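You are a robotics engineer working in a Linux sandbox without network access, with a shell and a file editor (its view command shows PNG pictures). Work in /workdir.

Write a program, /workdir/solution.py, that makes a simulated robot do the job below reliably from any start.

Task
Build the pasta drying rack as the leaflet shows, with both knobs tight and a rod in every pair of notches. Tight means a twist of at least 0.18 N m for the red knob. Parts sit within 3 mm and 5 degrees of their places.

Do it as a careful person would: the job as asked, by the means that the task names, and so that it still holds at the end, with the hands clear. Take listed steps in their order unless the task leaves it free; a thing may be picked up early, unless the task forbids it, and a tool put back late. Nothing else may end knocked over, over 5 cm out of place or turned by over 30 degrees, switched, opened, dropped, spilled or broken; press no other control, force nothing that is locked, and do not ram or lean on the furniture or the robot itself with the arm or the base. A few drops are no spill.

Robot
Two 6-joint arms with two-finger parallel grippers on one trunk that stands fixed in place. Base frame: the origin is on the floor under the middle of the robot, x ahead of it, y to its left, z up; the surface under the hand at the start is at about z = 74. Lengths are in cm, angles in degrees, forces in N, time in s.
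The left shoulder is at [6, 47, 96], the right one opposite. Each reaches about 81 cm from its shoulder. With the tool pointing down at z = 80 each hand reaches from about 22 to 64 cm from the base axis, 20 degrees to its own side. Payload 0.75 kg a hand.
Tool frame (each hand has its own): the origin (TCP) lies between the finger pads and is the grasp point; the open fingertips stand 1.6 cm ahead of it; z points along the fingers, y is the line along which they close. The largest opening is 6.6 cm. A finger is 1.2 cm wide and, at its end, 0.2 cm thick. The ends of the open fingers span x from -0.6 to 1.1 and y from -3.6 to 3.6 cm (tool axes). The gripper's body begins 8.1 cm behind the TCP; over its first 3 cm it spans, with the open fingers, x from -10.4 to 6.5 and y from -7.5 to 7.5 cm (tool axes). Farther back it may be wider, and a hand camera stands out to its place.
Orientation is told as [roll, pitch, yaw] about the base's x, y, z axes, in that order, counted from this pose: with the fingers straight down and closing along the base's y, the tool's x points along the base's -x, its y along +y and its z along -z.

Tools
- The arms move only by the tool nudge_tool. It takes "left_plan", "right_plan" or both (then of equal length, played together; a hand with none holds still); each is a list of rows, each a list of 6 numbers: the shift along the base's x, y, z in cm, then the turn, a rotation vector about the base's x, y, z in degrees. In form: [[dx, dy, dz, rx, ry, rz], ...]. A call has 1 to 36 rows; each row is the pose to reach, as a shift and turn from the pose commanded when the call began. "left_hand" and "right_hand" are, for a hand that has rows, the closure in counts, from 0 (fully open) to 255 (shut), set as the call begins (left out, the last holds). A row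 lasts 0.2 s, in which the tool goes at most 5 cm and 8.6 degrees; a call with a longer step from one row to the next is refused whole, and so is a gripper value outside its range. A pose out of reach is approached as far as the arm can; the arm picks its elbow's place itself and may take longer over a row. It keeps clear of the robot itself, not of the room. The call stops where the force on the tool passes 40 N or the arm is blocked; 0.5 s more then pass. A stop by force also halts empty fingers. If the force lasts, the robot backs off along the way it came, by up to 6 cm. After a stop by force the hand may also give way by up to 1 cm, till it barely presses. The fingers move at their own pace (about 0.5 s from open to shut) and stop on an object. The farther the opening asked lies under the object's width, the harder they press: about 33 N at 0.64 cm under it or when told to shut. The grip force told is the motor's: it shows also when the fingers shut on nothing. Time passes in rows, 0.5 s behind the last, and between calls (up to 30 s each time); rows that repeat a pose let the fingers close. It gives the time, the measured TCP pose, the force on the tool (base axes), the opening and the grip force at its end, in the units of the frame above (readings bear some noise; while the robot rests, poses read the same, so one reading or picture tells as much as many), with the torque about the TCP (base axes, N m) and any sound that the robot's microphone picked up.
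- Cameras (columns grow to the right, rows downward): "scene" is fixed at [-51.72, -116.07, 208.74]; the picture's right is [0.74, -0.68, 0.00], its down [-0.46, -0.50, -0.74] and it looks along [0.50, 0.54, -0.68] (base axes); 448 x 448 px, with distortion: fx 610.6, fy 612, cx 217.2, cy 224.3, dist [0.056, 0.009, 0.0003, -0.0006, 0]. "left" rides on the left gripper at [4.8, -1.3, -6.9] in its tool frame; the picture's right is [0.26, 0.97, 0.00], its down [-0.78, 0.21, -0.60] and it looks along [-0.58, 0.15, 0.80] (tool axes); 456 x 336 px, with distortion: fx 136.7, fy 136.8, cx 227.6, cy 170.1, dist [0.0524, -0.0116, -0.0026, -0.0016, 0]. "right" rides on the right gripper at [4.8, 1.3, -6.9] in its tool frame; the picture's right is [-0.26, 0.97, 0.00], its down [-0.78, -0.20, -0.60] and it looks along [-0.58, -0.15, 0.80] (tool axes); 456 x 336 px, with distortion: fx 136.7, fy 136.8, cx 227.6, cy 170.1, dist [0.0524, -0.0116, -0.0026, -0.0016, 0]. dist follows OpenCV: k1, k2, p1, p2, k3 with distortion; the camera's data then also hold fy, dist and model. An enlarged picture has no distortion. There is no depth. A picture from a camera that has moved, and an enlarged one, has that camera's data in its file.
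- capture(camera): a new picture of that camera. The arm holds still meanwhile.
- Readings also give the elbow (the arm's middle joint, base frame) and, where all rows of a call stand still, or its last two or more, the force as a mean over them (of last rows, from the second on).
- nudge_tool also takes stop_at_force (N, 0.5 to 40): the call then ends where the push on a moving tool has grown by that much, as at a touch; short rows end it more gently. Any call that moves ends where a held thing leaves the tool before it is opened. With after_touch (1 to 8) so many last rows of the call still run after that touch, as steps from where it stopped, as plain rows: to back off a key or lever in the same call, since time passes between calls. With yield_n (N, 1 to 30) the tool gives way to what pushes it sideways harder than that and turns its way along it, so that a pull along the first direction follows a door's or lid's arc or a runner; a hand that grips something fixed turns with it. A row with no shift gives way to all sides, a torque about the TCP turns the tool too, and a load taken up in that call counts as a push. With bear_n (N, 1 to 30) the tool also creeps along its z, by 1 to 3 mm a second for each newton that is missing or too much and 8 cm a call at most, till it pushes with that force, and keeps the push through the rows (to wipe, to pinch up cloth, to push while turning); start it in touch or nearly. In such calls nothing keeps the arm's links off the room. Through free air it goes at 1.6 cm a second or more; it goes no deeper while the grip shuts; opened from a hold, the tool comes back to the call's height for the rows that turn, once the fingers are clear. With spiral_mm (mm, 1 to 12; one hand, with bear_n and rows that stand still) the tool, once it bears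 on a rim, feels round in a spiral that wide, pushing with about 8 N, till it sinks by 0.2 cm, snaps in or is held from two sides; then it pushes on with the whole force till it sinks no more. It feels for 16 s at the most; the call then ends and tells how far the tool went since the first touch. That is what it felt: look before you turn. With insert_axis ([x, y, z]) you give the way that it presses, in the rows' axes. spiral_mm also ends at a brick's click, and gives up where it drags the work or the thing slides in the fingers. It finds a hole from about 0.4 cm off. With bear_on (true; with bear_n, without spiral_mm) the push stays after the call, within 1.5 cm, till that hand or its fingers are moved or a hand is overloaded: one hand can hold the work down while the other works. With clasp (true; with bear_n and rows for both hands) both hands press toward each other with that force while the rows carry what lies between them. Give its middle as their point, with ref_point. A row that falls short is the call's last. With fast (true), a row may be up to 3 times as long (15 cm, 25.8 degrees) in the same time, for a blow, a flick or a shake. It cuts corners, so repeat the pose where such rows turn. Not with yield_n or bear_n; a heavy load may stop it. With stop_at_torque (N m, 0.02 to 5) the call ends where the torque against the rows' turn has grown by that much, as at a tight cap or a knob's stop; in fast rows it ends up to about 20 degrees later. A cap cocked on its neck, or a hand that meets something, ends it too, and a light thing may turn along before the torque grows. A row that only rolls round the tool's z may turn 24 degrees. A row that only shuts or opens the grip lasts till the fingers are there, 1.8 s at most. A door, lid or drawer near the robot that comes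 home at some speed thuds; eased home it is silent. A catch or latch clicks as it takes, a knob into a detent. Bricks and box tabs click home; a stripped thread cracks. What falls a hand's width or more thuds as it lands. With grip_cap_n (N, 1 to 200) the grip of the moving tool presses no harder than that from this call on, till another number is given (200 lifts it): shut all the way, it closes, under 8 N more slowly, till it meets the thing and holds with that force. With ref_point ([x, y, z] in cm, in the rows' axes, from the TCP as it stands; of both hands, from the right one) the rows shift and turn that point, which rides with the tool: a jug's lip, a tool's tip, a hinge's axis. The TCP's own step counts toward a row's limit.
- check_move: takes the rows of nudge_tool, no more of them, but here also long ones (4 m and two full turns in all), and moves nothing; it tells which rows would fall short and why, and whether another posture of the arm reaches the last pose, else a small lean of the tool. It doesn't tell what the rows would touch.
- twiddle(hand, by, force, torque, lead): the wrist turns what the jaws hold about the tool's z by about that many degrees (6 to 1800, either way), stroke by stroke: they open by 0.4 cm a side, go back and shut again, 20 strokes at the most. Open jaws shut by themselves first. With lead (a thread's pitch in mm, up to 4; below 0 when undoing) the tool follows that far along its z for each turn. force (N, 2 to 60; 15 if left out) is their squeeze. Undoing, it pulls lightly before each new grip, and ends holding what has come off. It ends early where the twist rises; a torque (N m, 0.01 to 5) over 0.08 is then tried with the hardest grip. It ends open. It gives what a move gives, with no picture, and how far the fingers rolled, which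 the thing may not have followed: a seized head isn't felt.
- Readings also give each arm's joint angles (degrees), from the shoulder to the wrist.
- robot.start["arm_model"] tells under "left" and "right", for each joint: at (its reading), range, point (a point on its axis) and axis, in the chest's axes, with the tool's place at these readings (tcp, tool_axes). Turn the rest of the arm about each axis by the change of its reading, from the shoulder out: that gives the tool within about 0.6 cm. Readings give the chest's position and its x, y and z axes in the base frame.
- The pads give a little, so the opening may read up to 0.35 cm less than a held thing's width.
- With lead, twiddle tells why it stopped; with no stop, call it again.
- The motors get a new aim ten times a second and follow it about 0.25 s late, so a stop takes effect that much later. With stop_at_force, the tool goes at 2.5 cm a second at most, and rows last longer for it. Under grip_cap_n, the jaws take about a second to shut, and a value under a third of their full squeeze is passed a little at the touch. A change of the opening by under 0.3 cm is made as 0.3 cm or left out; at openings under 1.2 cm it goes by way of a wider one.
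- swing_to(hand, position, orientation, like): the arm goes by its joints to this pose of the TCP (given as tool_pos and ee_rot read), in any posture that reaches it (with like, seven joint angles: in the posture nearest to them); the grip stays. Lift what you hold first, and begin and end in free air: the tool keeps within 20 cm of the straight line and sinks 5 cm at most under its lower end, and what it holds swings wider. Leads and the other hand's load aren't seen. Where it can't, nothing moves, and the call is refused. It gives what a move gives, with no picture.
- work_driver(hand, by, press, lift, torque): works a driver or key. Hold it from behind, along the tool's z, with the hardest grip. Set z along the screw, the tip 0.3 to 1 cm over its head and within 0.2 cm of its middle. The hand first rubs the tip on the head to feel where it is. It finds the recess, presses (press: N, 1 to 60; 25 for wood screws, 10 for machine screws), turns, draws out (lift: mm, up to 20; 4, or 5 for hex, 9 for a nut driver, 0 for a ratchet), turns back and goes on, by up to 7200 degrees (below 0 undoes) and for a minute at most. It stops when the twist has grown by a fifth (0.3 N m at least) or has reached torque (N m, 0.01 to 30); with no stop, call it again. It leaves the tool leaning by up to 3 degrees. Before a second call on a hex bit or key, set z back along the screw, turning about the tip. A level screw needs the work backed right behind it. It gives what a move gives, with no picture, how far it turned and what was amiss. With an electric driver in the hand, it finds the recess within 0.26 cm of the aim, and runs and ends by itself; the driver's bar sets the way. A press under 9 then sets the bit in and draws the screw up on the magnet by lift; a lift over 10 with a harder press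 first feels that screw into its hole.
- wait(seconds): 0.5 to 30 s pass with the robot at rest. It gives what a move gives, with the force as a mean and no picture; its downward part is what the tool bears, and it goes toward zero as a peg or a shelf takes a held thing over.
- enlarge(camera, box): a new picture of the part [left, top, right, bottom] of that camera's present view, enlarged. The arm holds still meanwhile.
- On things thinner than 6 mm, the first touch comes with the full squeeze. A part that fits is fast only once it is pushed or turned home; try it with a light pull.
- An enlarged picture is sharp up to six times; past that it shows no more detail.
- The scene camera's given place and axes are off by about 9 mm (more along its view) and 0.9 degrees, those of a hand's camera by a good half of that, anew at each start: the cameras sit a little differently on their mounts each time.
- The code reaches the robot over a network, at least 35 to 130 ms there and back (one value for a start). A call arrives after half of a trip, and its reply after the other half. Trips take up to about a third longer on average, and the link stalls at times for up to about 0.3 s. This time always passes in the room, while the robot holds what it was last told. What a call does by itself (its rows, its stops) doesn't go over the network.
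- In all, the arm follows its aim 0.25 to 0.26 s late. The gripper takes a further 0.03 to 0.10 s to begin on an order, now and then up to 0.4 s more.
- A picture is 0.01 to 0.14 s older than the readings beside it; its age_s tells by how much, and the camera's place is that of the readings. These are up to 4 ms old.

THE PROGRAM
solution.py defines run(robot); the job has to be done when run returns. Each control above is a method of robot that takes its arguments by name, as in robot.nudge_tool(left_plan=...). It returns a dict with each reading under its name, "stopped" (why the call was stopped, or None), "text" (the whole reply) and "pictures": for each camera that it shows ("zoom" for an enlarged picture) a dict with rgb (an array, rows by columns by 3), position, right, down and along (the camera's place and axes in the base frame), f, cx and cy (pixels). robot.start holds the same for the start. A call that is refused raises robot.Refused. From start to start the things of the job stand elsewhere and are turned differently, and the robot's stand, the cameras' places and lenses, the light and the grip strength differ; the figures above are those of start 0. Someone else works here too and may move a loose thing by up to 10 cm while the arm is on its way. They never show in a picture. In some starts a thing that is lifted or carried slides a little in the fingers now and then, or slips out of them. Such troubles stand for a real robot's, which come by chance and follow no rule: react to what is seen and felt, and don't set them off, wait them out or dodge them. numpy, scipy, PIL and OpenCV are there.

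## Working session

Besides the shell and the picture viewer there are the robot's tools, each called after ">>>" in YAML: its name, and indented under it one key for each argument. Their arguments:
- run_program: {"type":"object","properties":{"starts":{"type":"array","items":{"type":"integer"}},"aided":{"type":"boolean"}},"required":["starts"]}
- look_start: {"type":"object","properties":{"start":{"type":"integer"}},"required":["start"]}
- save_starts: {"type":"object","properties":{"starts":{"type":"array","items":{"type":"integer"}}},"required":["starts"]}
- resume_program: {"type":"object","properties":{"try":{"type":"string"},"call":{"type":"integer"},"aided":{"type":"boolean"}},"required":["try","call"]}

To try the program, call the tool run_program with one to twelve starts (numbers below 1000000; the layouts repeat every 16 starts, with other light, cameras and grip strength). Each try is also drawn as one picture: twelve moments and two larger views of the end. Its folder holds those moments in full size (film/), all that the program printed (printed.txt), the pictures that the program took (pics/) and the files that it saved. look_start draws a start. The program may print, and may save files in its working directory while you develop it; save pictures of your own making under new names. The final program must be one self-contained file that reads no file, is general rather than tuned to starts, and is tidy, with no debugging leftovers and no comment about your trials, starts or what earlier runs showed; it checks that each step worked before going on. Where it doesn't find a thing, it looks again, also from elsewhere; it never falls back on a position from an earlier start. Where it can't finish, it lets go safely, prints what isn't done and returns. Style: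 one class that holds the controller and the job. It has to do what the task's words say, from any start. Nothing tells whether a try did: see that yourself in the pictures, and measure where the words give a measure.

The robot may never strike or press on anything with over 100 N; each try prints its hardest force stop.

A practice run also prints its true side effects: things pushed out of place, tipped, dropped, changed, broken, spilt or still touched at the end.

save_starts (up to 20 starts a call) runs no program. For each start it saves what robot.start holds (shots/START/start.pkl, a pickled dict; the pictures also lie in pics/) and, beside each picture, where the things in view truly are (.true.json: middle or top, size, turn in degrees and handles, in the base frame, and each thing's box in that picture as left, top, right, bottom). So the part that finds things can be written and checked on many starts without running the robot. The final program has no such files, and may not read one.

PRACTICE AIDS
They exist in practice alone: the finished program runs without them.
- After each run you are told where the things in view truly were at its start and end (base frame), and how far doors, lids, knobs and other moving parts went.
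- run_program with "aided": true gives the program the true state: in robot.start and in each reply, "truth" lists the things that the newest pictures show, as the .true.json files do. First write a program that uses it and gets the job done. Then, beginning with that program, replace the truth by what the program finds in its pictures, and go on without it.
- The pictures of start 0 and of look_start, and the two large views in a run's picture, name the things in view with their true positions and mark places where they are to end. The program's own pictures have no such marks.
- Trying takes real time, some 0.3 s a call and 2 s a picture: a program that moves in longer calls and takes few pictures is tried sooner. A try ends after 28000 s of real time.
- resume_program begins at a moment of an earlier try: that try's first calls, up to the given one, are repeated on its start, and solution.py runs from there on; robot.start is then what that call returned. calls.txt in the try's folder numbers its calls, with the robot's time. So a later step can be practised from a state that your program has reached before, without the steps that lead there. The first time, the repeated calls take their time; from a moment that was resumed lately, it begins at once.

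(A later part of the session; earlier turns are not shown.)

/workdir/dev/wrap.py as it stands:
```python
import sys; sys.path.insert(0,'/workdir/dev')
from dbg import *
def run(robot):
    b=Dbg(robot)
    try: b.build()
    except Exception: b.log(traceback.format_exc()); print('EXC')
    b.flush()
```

```bash
cd /workdir; cat src/b_init.py src/b_models.py src/c_vision.py src/e_state.py
```

```text
class RackBuilder:
    """Finds the parts, plans and drives both arms, and does the job."""

    def __init__(self, robot):
        self.robot = robot
        self.random = np.random.default_rng(1)
        self.shapes = self.part_shapes()
        self.grasps = self.part_grasps()
        self.things, self.cov = [], np.zeros((0, 0))
        self.right, self.left = self.arms = [self.add(name, "arm") for name in HANDS]
        for arm in self.arms:
            arm.bias, arm.lag, arm.load = np.zeros(6), np.zeros(6), None
            self.cov[arm.slot, arm.slot] = np.diag(np.radians([0.7, 0.3, 0.3, 2.2, 2.2, 2.2]) ** 2)
        self.note(robot.start)
        for arm in self.arms:
            picture = robot.start["pictures"][arm.name]
            axes = Rotation.from_matrix(np.column_stack([picture[key] for key in ("right", "down", "along")]))
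            place = to_pose(np.r_[picture["position"], axes.as_rotvec()])
            tints = self.tints(picture["rgb"][20:170, 100:356])
            arm.green = arm.usual_green = np.median(tints[tints[:, 0] < np.percentile(tints[:, 0], 40)], 0)
            arm.lens = SimpleNamespace(focal=picture["f"], centre=np.array([picture["cx"], picture["cy"]]))
            arm.camera = self.add(f"{arm.name} camera", "camera")
            self.put(arm.camera, arm, invert(self.where(arm)) @ place, (0.35, 0.35, 0.65), 0.6)
        self.parts = [self.add(f"{kind} {i + 1}", kind) for kind, count in PART_COUNTS.items() for i in range(count)]
        self.base = self.parts[0]
        self.seats = self.rack_seats()
        self.table, self.to_leaflet, self.to_rest = None, np.full(MAP_X.shape, 99.0), np.full(MAP_X.shape, 99.0)
        self.reserved = np.zeros(MAP_X.shape, bool)
        self.stalls = 0

    # ------------------------------------------------------------------ models of the parts

    @staticmethod
    def block(x, y, z, material, top=None, drawn=True):
        """A box, or with `top` (x and y at the second z) a tapered one. A lone number means +-."""
        x, y, z, top_x, top_y = [(-v, v) if np.isscalar(v) else v for v in (x, y, z, *(top or (x, y)))]
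        corners = [[[(a, b, c) for a in xs] for b in ys] for xs, ys, c in ((x, y, z[0]), (top_x, top_y, z[1]))]
        return np.array(corners, float), material, drawn

    @staticmethod
    def shape(blocks=(), profile=(), material=None):
        """Bounding planes and edge points of blocks, with a round piece whose profile gives radii along z."""
        normals, offsets, points, steps = [], [], [np.zeros((0, 3))], [np.zeros((0, 3))]
        for corners, _, drawn in blocks:
            for axis in range(3):
                faces = np.moveaxis(corners, axis, 0)
                for face in faces:
                    normal = np.cross(face[1, 1] - face[0, 0], face[1, 0] - face[0, 1])
                    normal *= np.sign(normal @ (face.mean((0, 1)) - corners.mean((0, 1, 2)))) / np.linalg.norm(normal)
                    normals.append(normal)
                    offsets.append(normal @ face[0, 0])
                for start, end in zip(faces[0].reshape(4, 3), faces[1].reshape(4, 3)):
                    count = int(np.linalg.norm(end - start) / 0.15)
                    if drawn and count > 1:
                        points.append(start + (end - start) * np.arange(1, count)[:, None] / count)
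                        steps.append(np.tile((end - start) / count, (count - 1, 1)))
        extent = np.vstack([corners.reshape(-1, 3) for corners, _, _ in blocks] + [[(-r, -r, z), (r, r, z)] for z, r in profile])
        return SimpleNamespace(normals=np.array(normals), offsets=np.array(offsets), profile=profile, material=material,
                               materials=np.array([b[1] for b in blocks]), points=np.vstack(points),
                               steps=np.vstack(steps), low=extent.min(0), high=extent.max(0))

    def part_shapes(self):
        block = self.block
        inner, outer, board, rail = SOCKET_X - SOCKET_HALF, SOCKET_X + SOCKET_HALF, (0, BASE_TOP), (BASE_TOP, 3.05)
        base = [block(inner, 6.5, board, PINE)]
        walls = [0.83, *np.add.outer(NOTCHES, (-NOTCH_HALF, NOTCH_HALF)).ravel(), 12.9]
        bearer = []
        for s in (-1, 1):
            base += [block((s * outer, s * 14), 6.5, board, PINE),
                     block((inner, outer), (s * SOCKET_HALF, s * 6.5), board, PINE),
                     block((-inner, -outer), (s * SOCKET_HALF, s * 6.5), board, PINE),
                     block((s * inner, s * outer), SOCKET_HALF, (0, 0.5), PINE, drawn=False),
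                     block((s * 9.15, s * 9.75), 3.5, rail, WALNUT), block(7, (s * 5.15, s * 5.75), rail, WALNUT)]
            bearer += [block(walls[0], (s * walls[0], s * 1.3), (0, BEARER_TOP), WALNUT)]
            bearer += [block((s * walls[0], s * walls[-1]), 1.3, (0, NOTCH_FLOOR), WALNUT)]
            for a, b in s * np.reshape(walls, (-1, 2)):
                ridge = (a + 0.15 * s * (abs(a) > 1), b - 0.15 * s * (abs(b) < 12))
                bearer += [block((a, b), 1.3, (NOTCH_FLOOR, 1.55), WALNUT),
                           block((a, b), 1.3, (1.55, BEARER_TOP), WALNUT, top=(ridge, 1.3))]
        head = POST_LENGTH + HEAD_TENON
        upright = [block(1.29, 1.29, (0, POST_LENGTH), PINE), block(1, 1, (0, 0.2 - FOOT_TENON), PINE),
                   block(1, 1, (0.2 - FOOT_TENON, -FOOT_TENON), PINE, top=(0.85, 0.85)),
                   block(0.8, 0.8, (POST_LENGTH, head - 0.2), PINE),
                   block(0.8, 0.8, (head - 0.2, head), PINE, top=(0.65, 0.65))]
        tray = [block(9.02, 4.45, (1.779, 1.78), STEEL), block(8.45, 5.02, (1.779, 1.78), STEEL),
                block(8.9, 4.9, (1.777, 1.778), STEEL, drawn=False), block(8.9, 4.9, (0, 1.77), ANY, drawn=False)]
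        bead = [(13.4, ROD_RADIUS), (13.7, BEAD_RADIUS), (14.2, BEAD_RADIUS), (14.6, 0.35)]
        return {"base": self.shape(base), "tray": self.shape(tray), "bearer": self.shape(bearer),
                "upright": self.shape(upright, [(head, 0.29), (POST_LENGTH + BEARER_TOP + STUD, 0.29)], STEEL),
                "knob": self.shape((), [(0, 1.36), (0.6, 1.515), (1.74, 1.515), (2.2, 1.11)], RED),
                "rod": self.shape((), [(-z, r) for z, r in bead[::-1]] + bead, PINE)}

    def finger_shape(self, opening):
        """Both fingers as tapered blocks, from sections of (z, x span, y span beyond the opening)."""
        sections = [(1.46, (-0.2, 0.79), (0, 0.16)), (-2.0, (-1.47, 1.44), (0.34, 1.73)),
                    (-3.4, (-2.1, 1.8), (0.4, 2.4)), (-5.0, (-3.2, 2.7), (0.5, 2.7)), (-8.0, (-3.2, 2.7), (0.5, 2.7))]
        return self.shape([self.block(x0, s * (opening / 2 + np.array(y0)), (z0, z1), BLACK, drawn=z0 > 0,
                                      top=(x1, s * (opening / 2 + np.array(y1))))
                           for (z0, x0, y0), (z1, x1, y1) in zip(sections, sections[1:]) for s in (-1, 1)])
    # ------------------------------------------------------------------ fitting models to pictures

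    @staticmethod
    def project(view, points):
        return points[..., :2] / np.maximum(points[..., 2:], 0.3) * view.focal + view.centre

    @staticmethod
    def rays(view, pixels):
        return np.c_[(pixels - view.centre) / view.focal, np.ones(len(pixels))]

    @staticmethod
    def tints(image):
        """For a sample of pixels: the logarithms of red and of blue over green, and the brightness."""
        colours = cv2.blur(image.astype(np.float32), (3, 3))[::3, ::3].reshape(-1, 3) + 4
        return np.c_[np.log(colours[:, [0, 2]] / colours[:, [1]]), colours.mean(1)]

    @staticmethod
    def likeness(colours, green):
        """How much colours look like each material, given the table's colour in this camera."""
        colours = np.maximum(colours, 0) + 4
        glare = ramp(colours, 220, 258)  # highlights wash the colour out
        u = np.log(colours[..., 0] / colours[..., 1]) - green[0] - 0.27 + 0.14 * glare[..., 0]
        v = np.log(colours[..., 2] / colours[..., 1]) - green[1] - 0.15 - 0.08 * glare[..., 1]
        light = np.log(colours.sum(-1) / 3 / green[2])
        redness = u + 0.55 * v
        red = ramp(u + v, 0.17, 0.3)
        grey = ramp(np.abs(u), 0.16, 0.09) * ramp(v, -0.2, -0.12)
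        black = ramp(np.abs(u), 0.18, 0.11) * ramp(v, -0.38, -0.28) * ramp(light, -0.25, -0.5)
        pine = ramp(u, -0.04, 0.04) * ramp(v, -0.09, -0.17) * ramp(redness, 0.1, 0.02)
        walnut = ramp(u, 0.02, 0.1) * ramp(redness, -0.02, 0.06) * ramp(light, 0.35, 0.1)
        walnut = np.maximum(walnut, ramp(light, -0.65, -0.9) * ramp(u, -0.2, -0.08)) * (1 - red)
        return np.stack([pine, walnut, red, grey * ramp(light, -0.6, -0.3), black, np.ones_like(u),
                         ramp(u, -0.06, -0.16)], -1)

    @staticmethod
    def cast(things, rays):
        """Depth, material and face normal of what each camera ray meets first."""
        depth, material, normal = np.full(len(rays), 1e3), np.full(len(rays), ANY), np.zeros((len(rays), 3))

        def note(index, distance, hit, stuff, face):
            hit = hit & (distance > 0) & (distance < depth[index])
            depth[index[hit]] = distance[hit]
            material[index[hit]] = np.broadcast_to(stuff, hit.shape)[hit]
            normal[index[hit]] = np.broadcast_to(face, hit.shape + (3,))[hit]

        for shape, pose in things:
            origin, way = -pose[:3, 3] @ pose[:3, :3], rays @ pose[:3, :3] + 1e-9
            a, b = (shape.low - origin) / way, (shape.high - origin) / way
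            index = np.flatnonzero(np.maximum(np.minimum(a, b).max(1), 0) < np.maximum(a, b).min(1))
            way = way[index]
            if not len(index):
                continue
            if len(shape.materials):
                slope = (way @ shape.normals.T).reshape(len(way), -1, 6)
                reach = (shape.offsets - shape.normals @ origin).reshape(-1, 6) / slope
                entries = np.where(slope < 0, reach, -1e9)
                entry = entries.max(2)
                entry[(entry > np.where(slope > 0, reach, 1e9).min(2)) | (entry < 0)] = 1e4
                rows, first = np.arange(len(way)), entry.argmin(1)
                face = shape.normals[6 * first + entries[rows, first].argmax(1)] @ pose[:3, :3].T
                note(index, entry[rows, first], True, shape.materials[first], face)
            for (z0, r0), (z1, r1) in zip(shape.profile, shape.profile[1:]):
                taper = (r1 - r0) / (z1 - z0)
                radius, growth = r0 + taper * (origin[2] - z0), taper * way[:, 2]
                square, along = (way[:, :2] ** 2).sum(1) - growth ** 2, way[:, :2] @ origin[:2] - radius * growth
                chord = along ** 2 - square * (origin[:2] @ origin[:2] - radius ** 2)
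                entry = (-along - np.sqrt(np.maximum(chord, 0))) / square
                z = origin[2] + entry * way[:, 2]
                note(index, entry, (chord > 0) & (z > z0) & (z < z1), shape.material, -taper * pose[:3, 2])
            for (z, radius), side in zip([*shape.profile[:1], *shape.profile[-1:]], (-2, 2)):
                entry = (z - origin[2]) / way[:, 2]
                hit = np.linalg.norm(origin[:2] + entry[:, None] * way[:, :2], axis=1) < radius
                note(index, entry, hit, shape.material, side * pose[:3, 2])
        return depth, material, normal

    @staticmethod
    def outline(shape, pose):
        """Points on a shape's edges and on the contours of its round pieces, with their tangents."""
        eye = -pose[:3, 3] @ pose[:3, :3]
        curves = []
        for z, radius in shape.profile:
            angle = np.arange(0, 2 * np.pi, 0.1 / radius)
            curves.append(np.c_[radius * np.cos(angle), radius * np.sin(angle), np.full(len(angle), z)])
        for (z0, r0), (z1, r1) in zip(shape.profile, shape.profile[1:]):
            z, taper = np.arange(z0 + 0.04, z1, 0.09), (r1 - r0) / (z1 - z0)
            grazing = (r0 + taper * (eye[2] - z0)) / np.hypot(*eye[:2])
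            for side in (-1, 1) if abs(grazing) < 1 else ():
                angle = np.arctan2(eye[1], eye[0]) + side * np.arccos(grazing)
                curves.append(np.c_[np.outer(r0 + taper * (z - z0), (np.cos(angle), np.sin(angle))), z])
        curves = [curve for curve in curves if len(curve) > 2]
        return (np.vstack([shape.points] + curves),
                np.vstack([shape.steps] + [np.gradient(curve, axis=0) for curve in curves]))

    def visible_edges(self, view, shape, pose, others):
        """Evenly spread edge points that should show in the picture, and the materials beside them."""
        points, steps = self.outline(shape, pose)
        seen = carry(pose, points)
        pixels = self.project(view, seen)
        tangent = self.project(view, carry(pose, points + steps)) - pixels
        length = np.linalg.norm(tangent, axis=1)
        keep = np.flatnonzero((seen[:, 2] > 1.5) & (pixels > 3).all(1) & (pixels < view.size - 4).all(1)
                              & (length * seen[:, 2] > 0.015 * view.focal))
        spacing = np.clip(length[keep].sum() / 900, 2.5, 7)
        keep = keep[np.diff(np.cumsum(length[keep]) // spacing, prepend=-1) > 0]
        pixels, tangent, distance = pixels[keep], tangent[keep] / length[keep, None], seen[keep, 2]
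        normal = tangent[:, ::-1] * (-1, 1)
        probes = np.vstack([pixels + side * normal for side in (-0.1, 0.1, -2.0, 2.0)])
        depth, material, face = [a.reshape((4, len(keep)) + a.shape[1:])
                                 for a in self.cast([(shape, pose)] + others, self.rays(view, probes))]

        def bends(i, j):
            return np.abs(face[i] - face[j]).sum(1) > 0.5

        if STEEL in shape.materials:  # whether a rail or the board shows beside the tray hangs on a hair
            material[np.isin(material, (PINE, WALNUT))] = ANY
        border = material[0] != material[1]
        crease = (bends(0, 1) | (np.abs(depth[0] - depth[1]) > 0.3)) & ~bends(0, 2) & ~bends(1, 3)
        good = ((np.abs(depth[:2].min(0) - distance) < 0.15 + 0.012 * distance) & (border | crease)
                & (material[0] == material[2]) & (material[1] == material[3]))
        if BLACK not in shape.materials:
            good &= (material != BLACK).all(0)
        return SimpleNamespace(index=keep[good], points=points[keep[good]], pixels=pixels[good], normal=normal[good],
                               tangent=tangent[good], sides=material[:2, good], border=border[good],
                               outward=(np.sign(depth[3] - depth[2]) * border * view.focal / distance)[good])

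    def match_edges(self, view, edges, reach):
        """Adds to each edge point its likeliest places along its normal, within `reach` pixels."""
        offsets = np.arange(-reach - 3, reach + 3.01, 0.5)
        line = edges.pixels[:, None] + offsets[:, None] * edges.normal[:, None]
        colours = sum(cv2.remap(view.image, (line + side * edges.tangent[:, None]).astype(np.float32), None,
                                cv2.INTER_LINEAR, borderMode=cv2.BORDER_REPLICATE) for side in (-1.2, 0, 1.2)) / 3
        like, rows = self.likeness(colours, view.green), np.arange(len(line))
        before, after = like[rows, :, edges.sides[0]], like[rows, :, edges.sides[1]]
        before, after = [np.where((side == ANY)[:, None], 1 - 0.85 * other, own)
                         for side, own, other in zip(edges.sides, (before, after), (after, before))]
        agreement = (0.5 * (before[:, :-12] + before[:, 2:-10]) + 0.03) * (0.5 * (after[:, 12:] + after[:, 10:-2]) + 0.03)
        slope = np.linalg.norm(colours[:, 2:] - colours[:, :-2], axis=2)
        left, peak, right = slope[:, 4:-6], slope[:, 5:-5], slope[:, 6:-4]
        strength = np.where(edges.border[:, None], peak ** 2 / (peak ** 2 + 30), 0.5 * peak ** 2 / (peak ** 2 + 120))
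        score = strength * agreement * ((peak >= left) & (peak > right))
        best = rows[:, None], np.argsort(-score, 1)[:, :4]
        fine = np.clip(0.25 * (left - right)[best] / np.minimum((left + right - 2 * peak)[best], -1e-6), -0.5, 0.5)
        edges.found = (edges.pixels * edges.normal).sum(1)[:, None] + offsets[6:-6][best[1]] + fine
        edges.score = score[best]

    def edge_errors(self, view, edges, pose, sigma):
        """Pixel error, weight and derivative by the part's own twist, for each edge point."""
        seen = carry(pose, edges.points)
        misses = edges.found - (self.project(view, seen) * edges.normal).sum(1)[:, None]
        shares = edges.score * np.exp(-0.5 * (misses / sigma) ** 2)
        shares /= shares.sum(1, keepdims=True) + 0.15
        weight = shares.sum(1)
        slope = np.c_[edges.normal, -(edges.normal * seen[:, :2]).sum(1) / seen[:, 2]]
        slope = slope * view.focal / seen[:, 2:] @ pose[:3, :3]
        return (shares * misses).sum(1) / (weight + 1e-9), weight, np.c_[slope, np.cross(edges.points, slope)]

    def fit(self, view, shape, guess, spread, others):
        """Fits a shape whose pose in the camera is `guess` with covariance `spread`; None if out of sight."""
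        pose, stiffness, reach = guess, np.linalg.inv(spread), None
        while True:
            edges = self.visible_edges(view, shape, pose, others)
            if edges.border.sum() < 10:
                return None
            if reach is None:
                self.match_edges(view, edges, 3)
                slope = self.edge_errors(view, edges, pose, 1)[2]
                reach = int(np.clip(2.5 * np.sqrt(np.percentile((slope @ spread * slope).sum(1), 80)), 5, 40))
            self.match_edges(view, edges, reach)
            for sigma in np.geomspace(max(0.6 * reach, 1), max(0.2 * reach, 0.7), 6):
                error, weight, slope = self.edge_errors(view, edges, pose, sigma)
                pull = slope.T * weight / (2 * sigma) ** 2
                back = stiffness @ to_twist(invert(pose) @ guess)
                pose = pose @ to_pose(np.linalg.solve(pull @ slope + stiffness, pull @ error + back))
            if reach <= 3:
                break
            reach = max(3, int(reach / 2.2))
        error, weight, slope = self.edge_errors(view, edges, pose, 0.8)
        pull = slope.T * weight / 1.2 ** 2
        swell = edges.outward * weight / 1.2 ** 2  # the whole outline may look a hair thicker or thinner
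        pull -= np.outer(slope.T @ swell, swell) / (swell @ edges.outward + (0.012 + 0.0007 * guess[2, 3]) ** -2)
        rim = slope[edges.border]
        weakest = eigvalsh(rim.T * weight[edges.border] @ rim + stiffness, rim.T @ rim + 2 * stiffness)[0]
        return SimpleNamespace(pose=pose, information=pull @ slope, gradient=pull @ error, edges=edges, weight=weight,
                               count=len(rim), quality=float(weight[edges.border].mean()), weakest=weakest)

    # ------------------------------------------------------------------ what is known: the Kalman filter

    def add(self, name, kind):
        """A thing with six unknowns: an arm's joint offsets, or else its pose on its parent."""
        size = len(self.cov)
        self.cov = np.pad(self.cov, (0, 6))
        self.things.append(SimpleNamespace(name=name, kind=kind, shape=self.shapes.get(kind), slot=slice(size, size + 6),
                                           parent=None, pose=np.eye(4), seat=None, spot=None,
                                           lost=kind in self.shapes, fallen=False, misses=0))
        return self.things[-1]

    def where(self, thing, view=None):
        """Pose in the base frame, now or when a picture was taken."""
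        if thing is None:
            return np.eye(4)
        if thing.kind == "arm":
            return self.forward(thing.name, (view.joints[thing.name] if view else thing.joints) + thing.bias)
        return self.where(thing.parent, view) @ thing.pose

    def middle(self, part):
        return carry(self.where(part), (part.shape.low + part.shape.high)[None] / 2)[0]

    def relation(self, thing, frame, view=None):
        """Pose of a thing in another's frame, and its derivative by all unknowns."""
        pose, slope = self.where(thing, view), np.zeros((6, len(self.cov)))
        for link, sign in ((thing, 1), (frame, -1)):
            while link:
                if link.kind == "arm":
                    joints = (view.joints[link.name] if view else link.joints) + link.bias
                    slope[:, link.slot] += sign * self.joint_twists(link.name, joints, pose)
                else:
                    slope[:, link.slot] += sign * adjoint(invert(pose) @ self.where(link, view))
                link = link.parent
        return invert(self.where(frame, view)) @ pose, slope

    def loosen(self, thing, shifts, degrees, frame=None):
        """Allows for a thing having moved, along and about the axes of a frame (or the base's, at its middle)."""
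        pose = self.where(thing)
        if frame is None:
            frame = shift(*self.middle(thing)) if thing.shape else pose
        lever = adjoint(invert(pose) @ frame)
        self.cov[thing.slot, thing.slot] += lever @ variance(shifts, degrees) @ lever.T

    def put(self, thing, parent, pose, shifts, degrees):
        """Forgets what was known of a thing's pose and starts from a new one."""
        thing.parent, thing.pose, thing.lost = parent, pose, False
        self.cov[thing.slot] = self.cov[:, thing.slot] = 0
        self.loosen(thing, shifts, degrees, self.where(parent) if thing.shape and parent in self.arms else None)

    def attach(self, thing, parent):
        """From now on the thing rides on another parent; None is the table."""
        change = np.eye(len(self.cov))
        thing.pose, change[thing.slot] = self.relation(thing, parent)
        thing.parent, self.cov = parent, change @ self.cov @ change.T

    def correct(self, thing, frame, seen, information, gradient=0, view=None):
        """Iterated Kalman update from a measured pose of a thing in another's frame."""
        applied = np.zeros(len(self.cov))
        for _ in range(2):
            pose, slope = self.relation(thing, frame, view)
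            spread = self.cov @ slope.T
            gain = spread @ np.linalg.inv(np.eye(6) + information @ slope @ spread)
            step = gain @ (information @ (to_twist(invert(pose) @ seen) + slope @ applied) + gradient) - applied
            applied += step
            for each in self.things:
                if each.kind == "arm":
                    each.bias = each.bias + step[each.slot]
                else:
                    each.pose = each.pose @ to_pose(step[each.slot])
        self.cov = self.cov - gain @ information @ spread.T
        self.cov = (self.cov + self.cov.T) / 2

    # ------------------------------------------------------------------ looking

    def photograph(self, arm, points=None):
        """An enlarged picture of the given points, or else of all that lies ahead of the fingers."""
        low, high = np.array([78, 0]), np.array([378, 220])
        if points is not None:
            pixels = self.project(arm.lens, carry(invert(self.where(arm.camera)), points))
            low, high = np.clip([pixels.min(0) - 8, pixels.max(0) + 8], 0, PICTURE)
        size = np.clip(((high - low) / PICTURE).max(), 1 / 5, 1) * PICTURE
        corner = np.clip((low + high - size) / 2, 0, PICTURE - size)
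        picture = self.call("enlarge", camera=arm.name, box=[int(v) for v in (*corner, *(corner + size))])["pictures"]["zoom"]
        image = cv2.GaussianBlur(picture["rgb"].astype(np.float32), (0, 0), 0.6)
        tints = self.tints(image)
        tints = tints[np.abs(tints - arm.usual_green)[:, :2].max(1) < 0.1]
        if len(tints) > 2000:
            arm.green = np.median(tints, 0)
        return SimpleNamespace(arm=arm, image=image, green=arm.green, focal=picture["f"], size=np.array(image.shape[1::-1]),
                               centre=np.array([picture["cx"], picture["cy"]]),
                               joints={each.name: each.joints for each in self.arms})

    def scene(self, view, things):
        """Shapes of things with their poses in a picture's camera."""
        back = invert(self.where(view.arm.camera, view))
        return [(thing.shape, back @ self.where(thing, view)) for thing in things if thing.shape and not thing.lost]

    def sight(self, view, thing):
        """Fits a thing in a picture near where it is expected; None if it doesn't show there."""
        guess, slope = self.relation(thing, view.arm.camera, view)
        own = adjoint(shift(*(thing.shape.low + thing.shape.high) / 2))
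        noise = own @ variance(0.012, 0.08) @ own.T
        if view.arm not in (thing, thing.parent):
            lever = adjoint(invert(guess) @ invert(view.arm.camera.pose))
            noise += lever @ variance(0.025, 0.08) @ lever.T
        others = self.scene(view, [each for each in self.things if each is not thing])
        fit = self.fit(view, thing.shape, guess, slope @ self.cov @ slope.T + 4 * noise, others)
        if fit:
            damping = np.linalg.inv(np.eye(6) + fit.information @ noise)
            fit.information, fit.gradient = damping @ fit.information, damping @ fit.gradient
        return fit

    def measure(self, view, thing):
        """Updates a thing's pose from a picture. Tells whether it was there, or None if it was out of sight."""
        return self.accept(view, thing, self.sight(view, thing))

    def accept(self, view, thing, fit):
        if fit and fit.quality > 0.42:
            self.correct(thing, view.arm.camera, fit.pose, fit.information, fit.gradient, view)
        return fit and fit.quality > 0.42

    def follow(self, view, moves):
        """Measures things that may have moved by about so much, or now and then by much more. `moves` are for `loosen`."""
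        known, best = self.cov, None
        for scale in (1, 5, 15):
            self.cov = known.copy()
            for thing, shifts, degrees, frame in moves:
                self.loosen(thing, np.multiply(shifts, scale), np.multiply(degrees, scale), frame)
            fits = [self.sight(view, move[0]) for move in moves]
            ratings = [fit.quality + 0.5 * min(fit.weakest, 0.5) for fit in fits if fit]
            rating = sum(ratings) - 0.05 * np.log(scale) * len(ratings) ** 0.5
            if best is None or rating > best[0]:
                best = rating, fits, self.cov
            if min(ratings, default=1) > 0.92:
                break
        self.cov = best[2]
        return [self.accept(view, moves[0][0], best[1][0])] + [self.measure(view, move[0]) for move in moves[1:]]

    def track(self, view, thing, shifts, degrees, frame=None):
        return self.follow(view, [(thing, shifts, degrees, frame)])[0]
```

```bash
cd /workdir; cp dev/wrap.py solution.py
```

```text
(no output)
```

>>> run_program:
  starts: [98,82]
  aided: true

```text
start 98: the program ran to its end; ended at 1060 s after 778 calls; force stops 0; side effects: none; picture: runs/061_start98/film.png
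truly, at the start (base frame, cm): rack base middle [58.6, -6.7, 75.5], turned 87.0 degrees; flour tray middle [50.6, -48.8, 74.9], turned 166.0 degrees; square upright middle [53.2, -25.7, 75.3], turned -98.0 degrees; notched bearer middle [29.2, -9.8, 74.9], turned -94.0 degrees; square upright middle [51.8, -35.6, 75.3], turned -99.0 degrees; notched bearer middle [37.7, -11.2, 74.9], turned -85.0 degrees; drying rod middle [54.8, 45.4, 74.7], turned 171.0 degrees; drying rod middle [44.0, 34.5, 75.6], turned 0.0 degrees; drying rod middle [44.0, 31.3, 75.6], turned 0.0 degrees; drying rod middle [44.0, 28.1, 75.6], turned 0.0 degrees; drying rod middle [44.0, 24.9, 75.6], turned 0.0 degrees; drying rod middle [44.0, 21.7, 75.6], turned 0.0 degrees; drying rod middle [39.1, 11.4, 74.7], turned 0.0 degrees; drying rod middle [44.0, 15.3, 75.6], turned 0.0 degrees; red knob middle [46.0, -18.2, 75.1], turned 46.0 degrees; red knob middle [36.8, -34.1, 75.1], turned -7.0 degrees
truly, at the end (base frame, cm): rack base middle [50.5, -43.0, 75.5], turned 78.0 degrees; flour tray middle [50.6, -43.1, 77.5], turned -102.0 degrees; square upright middle [52.9, -31.7, 85.4], turned -100.0 degrees; notched bearer middle [52.9, -31.7, 94.5], turned 168.0 degrees; square upright middle [48.2, -54.2, 85.4], turned -100.0 degrees; notched bearer middle [48.2, -54.2, 94.5], turned -12.0 degrees; drying rod middle [47.4, -42.2, 95.0], turned -102.0 degrees; drying rod middle [56.4, -44.1, 95.0], turned 78.0 degrees; drying rod middle [59.2, -44.6, 95.0], turned -102.0 degrees; drying rod middle [41.9, -41.2, 95.0], turned -102.0 degrees; drying rod middle [62.0, -45.2, 95.0], turned -102.0 degrees; drying rod middle [39.2, -40.6, 95.0], turned -102.0 degrees; drying rod middle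 [53.7, -43.6, 95.0], turned -102.0 degrees; drying rod middle [44.6, -41.7, 95.0], turned -102.0 degrees; red knob middle [52.9, -31.7, 96.5], turned -31.0 degrees; red knob middle [48.2, -54.2, 96.5], turned 153.0 degrees
115 base 1 is not where it was
566 rod 5 slipped out of the left hand
The rack is built.

start 82: the program ran to its end; ended at 928 s after 697 calls; force stops 0; side effects: none; picture: runs/061_start82/film.png
truly, at the start (base frame, cm): rack base middle [58.6, -6.7, 75.5], turned 87.0 degrees; flour tray middle [50.6, -48.8, 74.9], turned 166.0 degrees; square upright middle [53.2, -25.7, 75.3], turned -98.0 degrees; notched bearer middle [29.2, -9.8, 74.9], turned -94.0 degrees; square upright middle [51.8, -35.6, 75.3], turned -99.0 degrees; notched bearer middle [37.7, -11.2, 74.9], turned -85.0 degrees; drying rod middle [54.8, 45.4, 74.7], turned 171.0 degrees; drying rod middle [44.0, 34.5, 75.6], turned 0.0 degrees; drying rod middle [44.0, 31.3, 75.6], turned 0.0 degrees; drying rod middle [44.0, 28.1, 75.6], turned 0.0 degrees; drying rod middle [44.0, 24.9, 75.6], turned 0.0 degrees; drying rod middle [44.0, 21.7, 75.6], turned 0.0 degrees; drying rod middle [39.1, 11.4, 74.7], turned 0.0 degrees; drying rod middle [44.0, 15.3, 75.6], turned 0.0 degrees; red knob middle [46.0, -18.2, 75.1], turned 46.0 degrees; red knob middle [36.8, -34.1, 75.1], turned -7.0 degrees
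truly, at the end (base frame, cm): rack base middle [51.6, -47.7, 75.5], turned 77.0 degrees; flour tray middle [51.6, -47.9, 77.5], turned -103.0 degrees; square upright middle [54.2, -36.5, 85.4], turned -101.0 degrees; notched bearer middle [54.2, -36.5, 94.5], turned 167.0 degrees; square upright middle [49.1, -59.0, 85.4], turned -102.0 degrees; notched bearer middle [49.1, -59.0, 94.5], turned -13.0 degrees; drying rod middle [48.6, -46.9, 95.0], turned 77.0 degrees; drying rod middle [57.5, -49.0, 95.0], turned 77.0 degrees; drying rod middle [60.3, -49.6, 95.0], turned -103.0 degrees; drying rod middle [43.1, -45.6, 95.0], turned -103.0 degrees; drying rod middle [63.0, -50.2, 95.0], turned -103.0 degrees; drying rod middle [40.3, -44.9, 95.0], turned -103.0 degrees; drying rod middle [54.7, -48.4, 95.0], turned 77.0 degrees; drying rod middle [45.9, -46.3, 95.0], turned -103.0 degrees; red knob middle [54.2, -36.5, 96.5], turned -62.0 degrees; red knob middle [49.1, -59.0, 96.5], turned -178.0 degrees
The rack is built.
```

```bash
cd /workdir; cp rack.py solution.py; cat dev/chk2.py; for s in 98 82; do echo == $s; grep -E "FILLED|seat rod|seat up|seat bear|LOWERED rod" runs/061_start$s/log.txt | cut -c1-220; done
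```

```text
# lines: name base(x y) tray(x y) upright(x y)*2 rods(x y)*8
import sys,numpy as np
for l in sys.stdin:
    w=l.split()
    if not w: continue
    P=np.array(w[1:],float).reshape(-1,2); B,T,U,R=P[0],P[1],P[2:4],P[4:]
    ax=(U[0]-U[1])/np.linalg.norm(U[0]-U[1]); ay=np.array([-ax[1],ax[0]])
    C=(B+U[0]+U[1])/3; d=R-C; o=np.argsort(d@ay); al=(d@ax)[o]; ac=(d@ay)[o]-np.array([-11.6,-8.8,-6,-3.2,3.2,6,8.8,11.6])
    print(w[0],'tray %.2f'%np.linalg.norm(T-C),'posts',np.round(np.linalg.norm(U-B,axis=1)-11.5,2),'rod axial',np.round(al,2),'max across %.2f'%np.abs(ac).max(),'worst rod %.2f'%np.hypot(al,ac).max())
== 98
[181 232s] FILLED tray 1 0.19 [ 0.09 -0.12 -0.04  0.11  0.73 -0.04]
[206 259s] FILLED upright 2 0.06 [ 0.04  0.03  0.04  0.   -0.14  0.02]
[231 292s] FILLED upright 1 0.05 [ 0.01 -0.01  0.    0.4   0.13  0.54]
[254 321s] FILLED bearer 2 0.04 [-0.02  0.02  0.03 -0.02  0.04 -0.05]
[276 348s] FILLED bearer 1 0.04 [ 0.01  0.02 -0.02 -0.02  0.1  -0.01]
[361 475s] FILLED knob 1 0.06 [  0.02   0.02  -0.05  -0.1   -1.34 -62.17]
[447 614s] FILLED knob 2 0.10 [  0.02   0.03  -0.09  -0.2   -0.6  -90.81]
[482 659s] LOWERED rod True [-0.01 -0.01  0.04  0.    0.4  -0.08] radial [-0.01  0.  ]
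[485 662s] FILLED rod 6 0.12 [-0.   -0.03  0.05 -0.32  0.06 -0.05]
[517 705s] LOWERED rod True [ 0.07  0.02  0.23  0.19  0.02 -0.31] radial [ 0.06 -0.05]
[520 708s] FILLED rod 2 0.21 [-0.01  0.03  0.11 -0.43  0.08 -0.25]
[553 752s] LOWERED rod True [-0.01 -0.06  0.16  0.3  -0.28 -0.18] radial [-0.06 -0.01]
[556 754s] FILLED rod 8 0.09 [-0.03 -0.05  0.02 -0.23  0.04 -0.01]
[594 805s]  seat upright 2 0.06 own [0.04 0.04 0.02] base [ 0.05 -0.03  0.02  0.05 -0.2   1.56]
[594 805s]  seat upright 1 0.06 own [ 0.01 -0.02  0.01] base [-0.02 -0.01  0.01  0.17 -0.33  0.22]
[594 805s]  seat bearer 2 0.08 own [0.04 0.01 0.02] base [-0.08 -0.01  0.04 -0.59 -0.41  1.1 ]
[594 805s]  seat bearer 1 0.07 own [-0.04  0.01 -0.  ] base [-0.02  0.12  0.   -0.42 -0.13 -0.5 ]
[594 805s]  seat rod 6 0.49 own [-0.17 -0.12 -0.2 ] base [ 0.12  0.09 -0.22  0.85 -1.13  0.41]
[594 805s]  seat rod 2 0.56 own [ 0.27  0.28 -0.06] base [ 0.1  -0.26  0.33 -0.03 -0.06  0.42]
[594 805s]  seat rod 8 0.58 own [-0.22 -0.28 -0.2 ] base [ 0.13  0.1  -0.38  0.58 -1.31  0.42]
[626 848s] LOWERED rod True [ 0.06  0.04  0.38 -0.07 -0.36  0.04] radial [ 0.07 -0.03]
[629 850s] FILLED rod 5 0.16 [ 0.01  0.09  0.05 -0.18  0.04 -0.1 ]
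[663 900s] LOWERED rod True [0.01 0.05 0.15 0.03 0.01 0.06] radial [0.06 0.  ]
[666 903s] FILLED rod 1 0.15 [-0.02  0.06  0.06 -0.38  0.07  0.14]
[697 943s] LOWERED rod True [ 0.01  0.05  0.03 -0.27  0.05  0.23] radial [0.05 0.  ]
[700 946s] FILLED rod 3 0.08 [-0.03  0.05 -0.02  0.05 -0.01  0.01]
[734 991s] LOWERED rod True [-0.03  0.06  0.21  0.01  0.26 -0.09] radial [-0.05 -0.05]
[737 994s] FILLED rod 7 0.08 [-0.02  0.05  0.    0.07 -0.01 -0.05]
[770 1042s] LOWERED rod True [ 0.    0.    0.38 -0.08  0.03  0.22] radial [-0.  0.]
[773 1045s] FILLED rod 4 0.04 [-0.   -0.    0.01  0.16 -0.03  0.01]
[777 1056s]  seat upright 2 0.06 own [0.04 0.02 0.04] base [ 0.03 -0.04  0.04 -0.22 -0.16  1.46]
[777 1056s]  seat upright 1 0.05 own [ 0.02 -0.03  0.03] base [-0.02 -0.02  0.03 -0.12 -0.13  0.35]
[777 1056s]  seat bearer 2 0.11 own [ 0.04 -0.02  0.04] base [-0.01  0.03  0.08 -0.19 -0.03  0.5 ]
[777 1056s]  seat bearer 1 0.09 own [-0.01  0.    0.02] base [ 0.03  0.06  0.06 -0.3   0.06 -0.59]
[777 1056s]  seat rod 6 0.53 own [-0.19 -0.23 -0.16] base [ 0.1   0.14 -0.29  0.79 -1.16  0.02]
[777 1056s]  seat rod 2 0.43 own [ 0.23  0.21 -0.09] base [ 0.02 -0.18  0.22 -0.03  0.12  0.05]
[777 1056s]  seat rod 8 0.52 own [-0.2  -0.26 -0.13] base [ 0.07  0.15 -0.32  0.56 -1.23  0.02]
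[777 1056s]  seat rod 5 0.39 own [0.04 0.2  0.16] base [-0.23  0.01  0.18  0.48  0.74  0.03]
[777 1056s]  seat rod 1 0.11 own [-0.05  0.01  0.08] base [-0.15  0.06 -0.02 -0.06  0.08  0.03]
[777 1056s]  seat rod 3 0.14 own [-0.02  0.08  0.05] base [-0.12  0.05  0.04  0.26  0.2   0.03]
[777 1056s]  seat rod 7 0.16 own [-0.    0.1   0.04] base [-0.11  0.03  0.07 -0.33  0.15  0.03]
[777 1056s]  seat rod 4 0.10 own [ 0.   -0.03 -0.02] base [-0.05  0.   -0.06 -0.04 -0.37  0.03]
== 82
[123 149s] FILLED tray 1 0.18 [-0.02 -0.14 -0.08  0.    0.33 -0.02]
[165 196s] FILLED upright 2 0.04 [ 0.02  0.01  0.02  0.06 -0.21 -0.11]
[191 228s] FILLED upright 1 0.05 [ 0.02  0.04  0.03  0.19 -0.06 -0.43]
[217 260s] FILLED bearer 2 0.06 [-0.   -0.    0.05  0.05 -0.06  0.15]
[239 287s] FILLED bearer 1 0.06 [ 0.02  0.04  0.03 -0.11  0.    0.13]
[323 415s] FILLED knob 1 0.06 [  0.03   0.01  -0.05   0.07  -1.05 -67.65]
[415 553s] FILLED knob 2 0.09 [  0.03   0.03  -0.08   0.36   0.03 -97.76]
[447 596s] LOWERED rod True [-0.    0.09  0.18  0.08 -0.05  0.04] radial [0.08 0.03]
[450 598s] FILLED rod 4 0.17 [ 0.    0.1   0.03 -0.17  0.04 -0.08]
[484 641s] LOWERED rod True [-0.02  0.    0.26  0.13 -0.04 -0.12] radial [-0.01  0.01]
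[487 644s] FILLED rod 1 0.23 [-0.03  0.06  0.11 -0.43  0.1  -0.35]
[519 685s] LOWERED rod True [ 0.07  0.02  0.12 -0.04  0.22  0.03] radial [ 0.05 -0.06]
[522 688s] FILLED rod 8 0.12 [ 0.01  0.03  0.05 -0.3   0.07  0.09]
[553 728s] LOWERED rod True [ 0.02  0.07  0.22  0.19 -0.13 -0.21] radial [0.07 0.02]
[556 730s] FILLED rod 6 0.16 [-0.02  0.04  0.08 -0.31  0.07 -0.25]
[584 774s] LOWERED rod True [-0.01  0.04  0.22  0.07  0.16  0.09] radial [0.03 0.02]
[587 777s] FILLED rod 2 0.03 [ 0.01  0.01  0.   -0.04  0.01  0.13]
[617 817s] LOWERED rod True [ 0.07  0.04  0.15  0.   -0.14  0.1 ] radial [ 0.06 -0.05]
[620 820s] FILLED rod 3 0.04 [-0.03  0.    0.   -0.04  0.01  0.01]
[653 864s] LOWERED rod True [ 0.    0.09  0.11 -0.08 -0.19  0.11] radial [0.08 0.03]
[656 866s] FILLED rod 7 0.12 [ 0.04  0.06  0.03 -0.17  0.04  0.05]
[689 914s] LOWERED rod True [-0.06 -0.02  0.28 -0.03 -0.26 -0.17] radial [-0.05  0.03]
[692 917s] FILLED rod 5 0.14 [-0.05 -0.03  0.05 -0.26  0.06 -0.2 ]
[696 924s]  seat upright 2 0.03 own [0.02 0.   0.02] base [ 0.01 -0.02  0.02 -0.13  0.15  1.08]
[696 924s]  seat upright 1 0.05 own [-0.    0.02  0.05] base [ 0.02  0.    0.05 -0.13 -0.38 -0.34]
[696 924s]  seat bearer 2 0.16 own [-0.   -0.05  0.02] base [ 0.01 -0.    0.04  0.69  0.02 -0.23]
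[696 924s]  seat bearer 1 0.04 own [-0.01  0.02  0.03] base [ 0.06  0.08  0.07 -0.13  0.12 -0.43]
[696 924s]  seat rod 4 0.33 own [0.05 0.19 0.09] base [-0.13  0.04  0.21 -0.11  0.34 -0.02]
[696 924s]  seat rod 1 0.22 own [0.04 0.12 0.1 ] base [-0.17  0.03  0.08  0.4   0.46 -0.02]
[696 924s]  seat rod 8 0.25 own [0.05 0.14 0.09] base [-0.13  0.02  0.16 -0.25  0.29 -0.02]
[696 924s]  seat rod 6 0.09 own [0.04 0.05 0.02] base [-0.09  0.01  0.01  0.08  0.1  -0.02]
[696 924s]  seat rod 2 0.13 own [0.02 0.07 0.02] base [-0.07  0.03  0.08  0.03 -0.05 -0.02]
[696 924s]  seat rod 3 0.10 own [-0.03  0.02 -0.04] base [-0.03  0.07 -0.02  0.16 -0.2  -0.02]
[696 924s]  seat rod 7 0.25 own [0.04 0.14 0.01] base [-0.06  0.03  0.14 -0.    0.08 -0.02]
[696 924s]  seat rod 5 0.08 own [-0.04 -0.04 -0.02] base [-0.04  0.07 -0.07  0.13 -0.05 -0.02]
```

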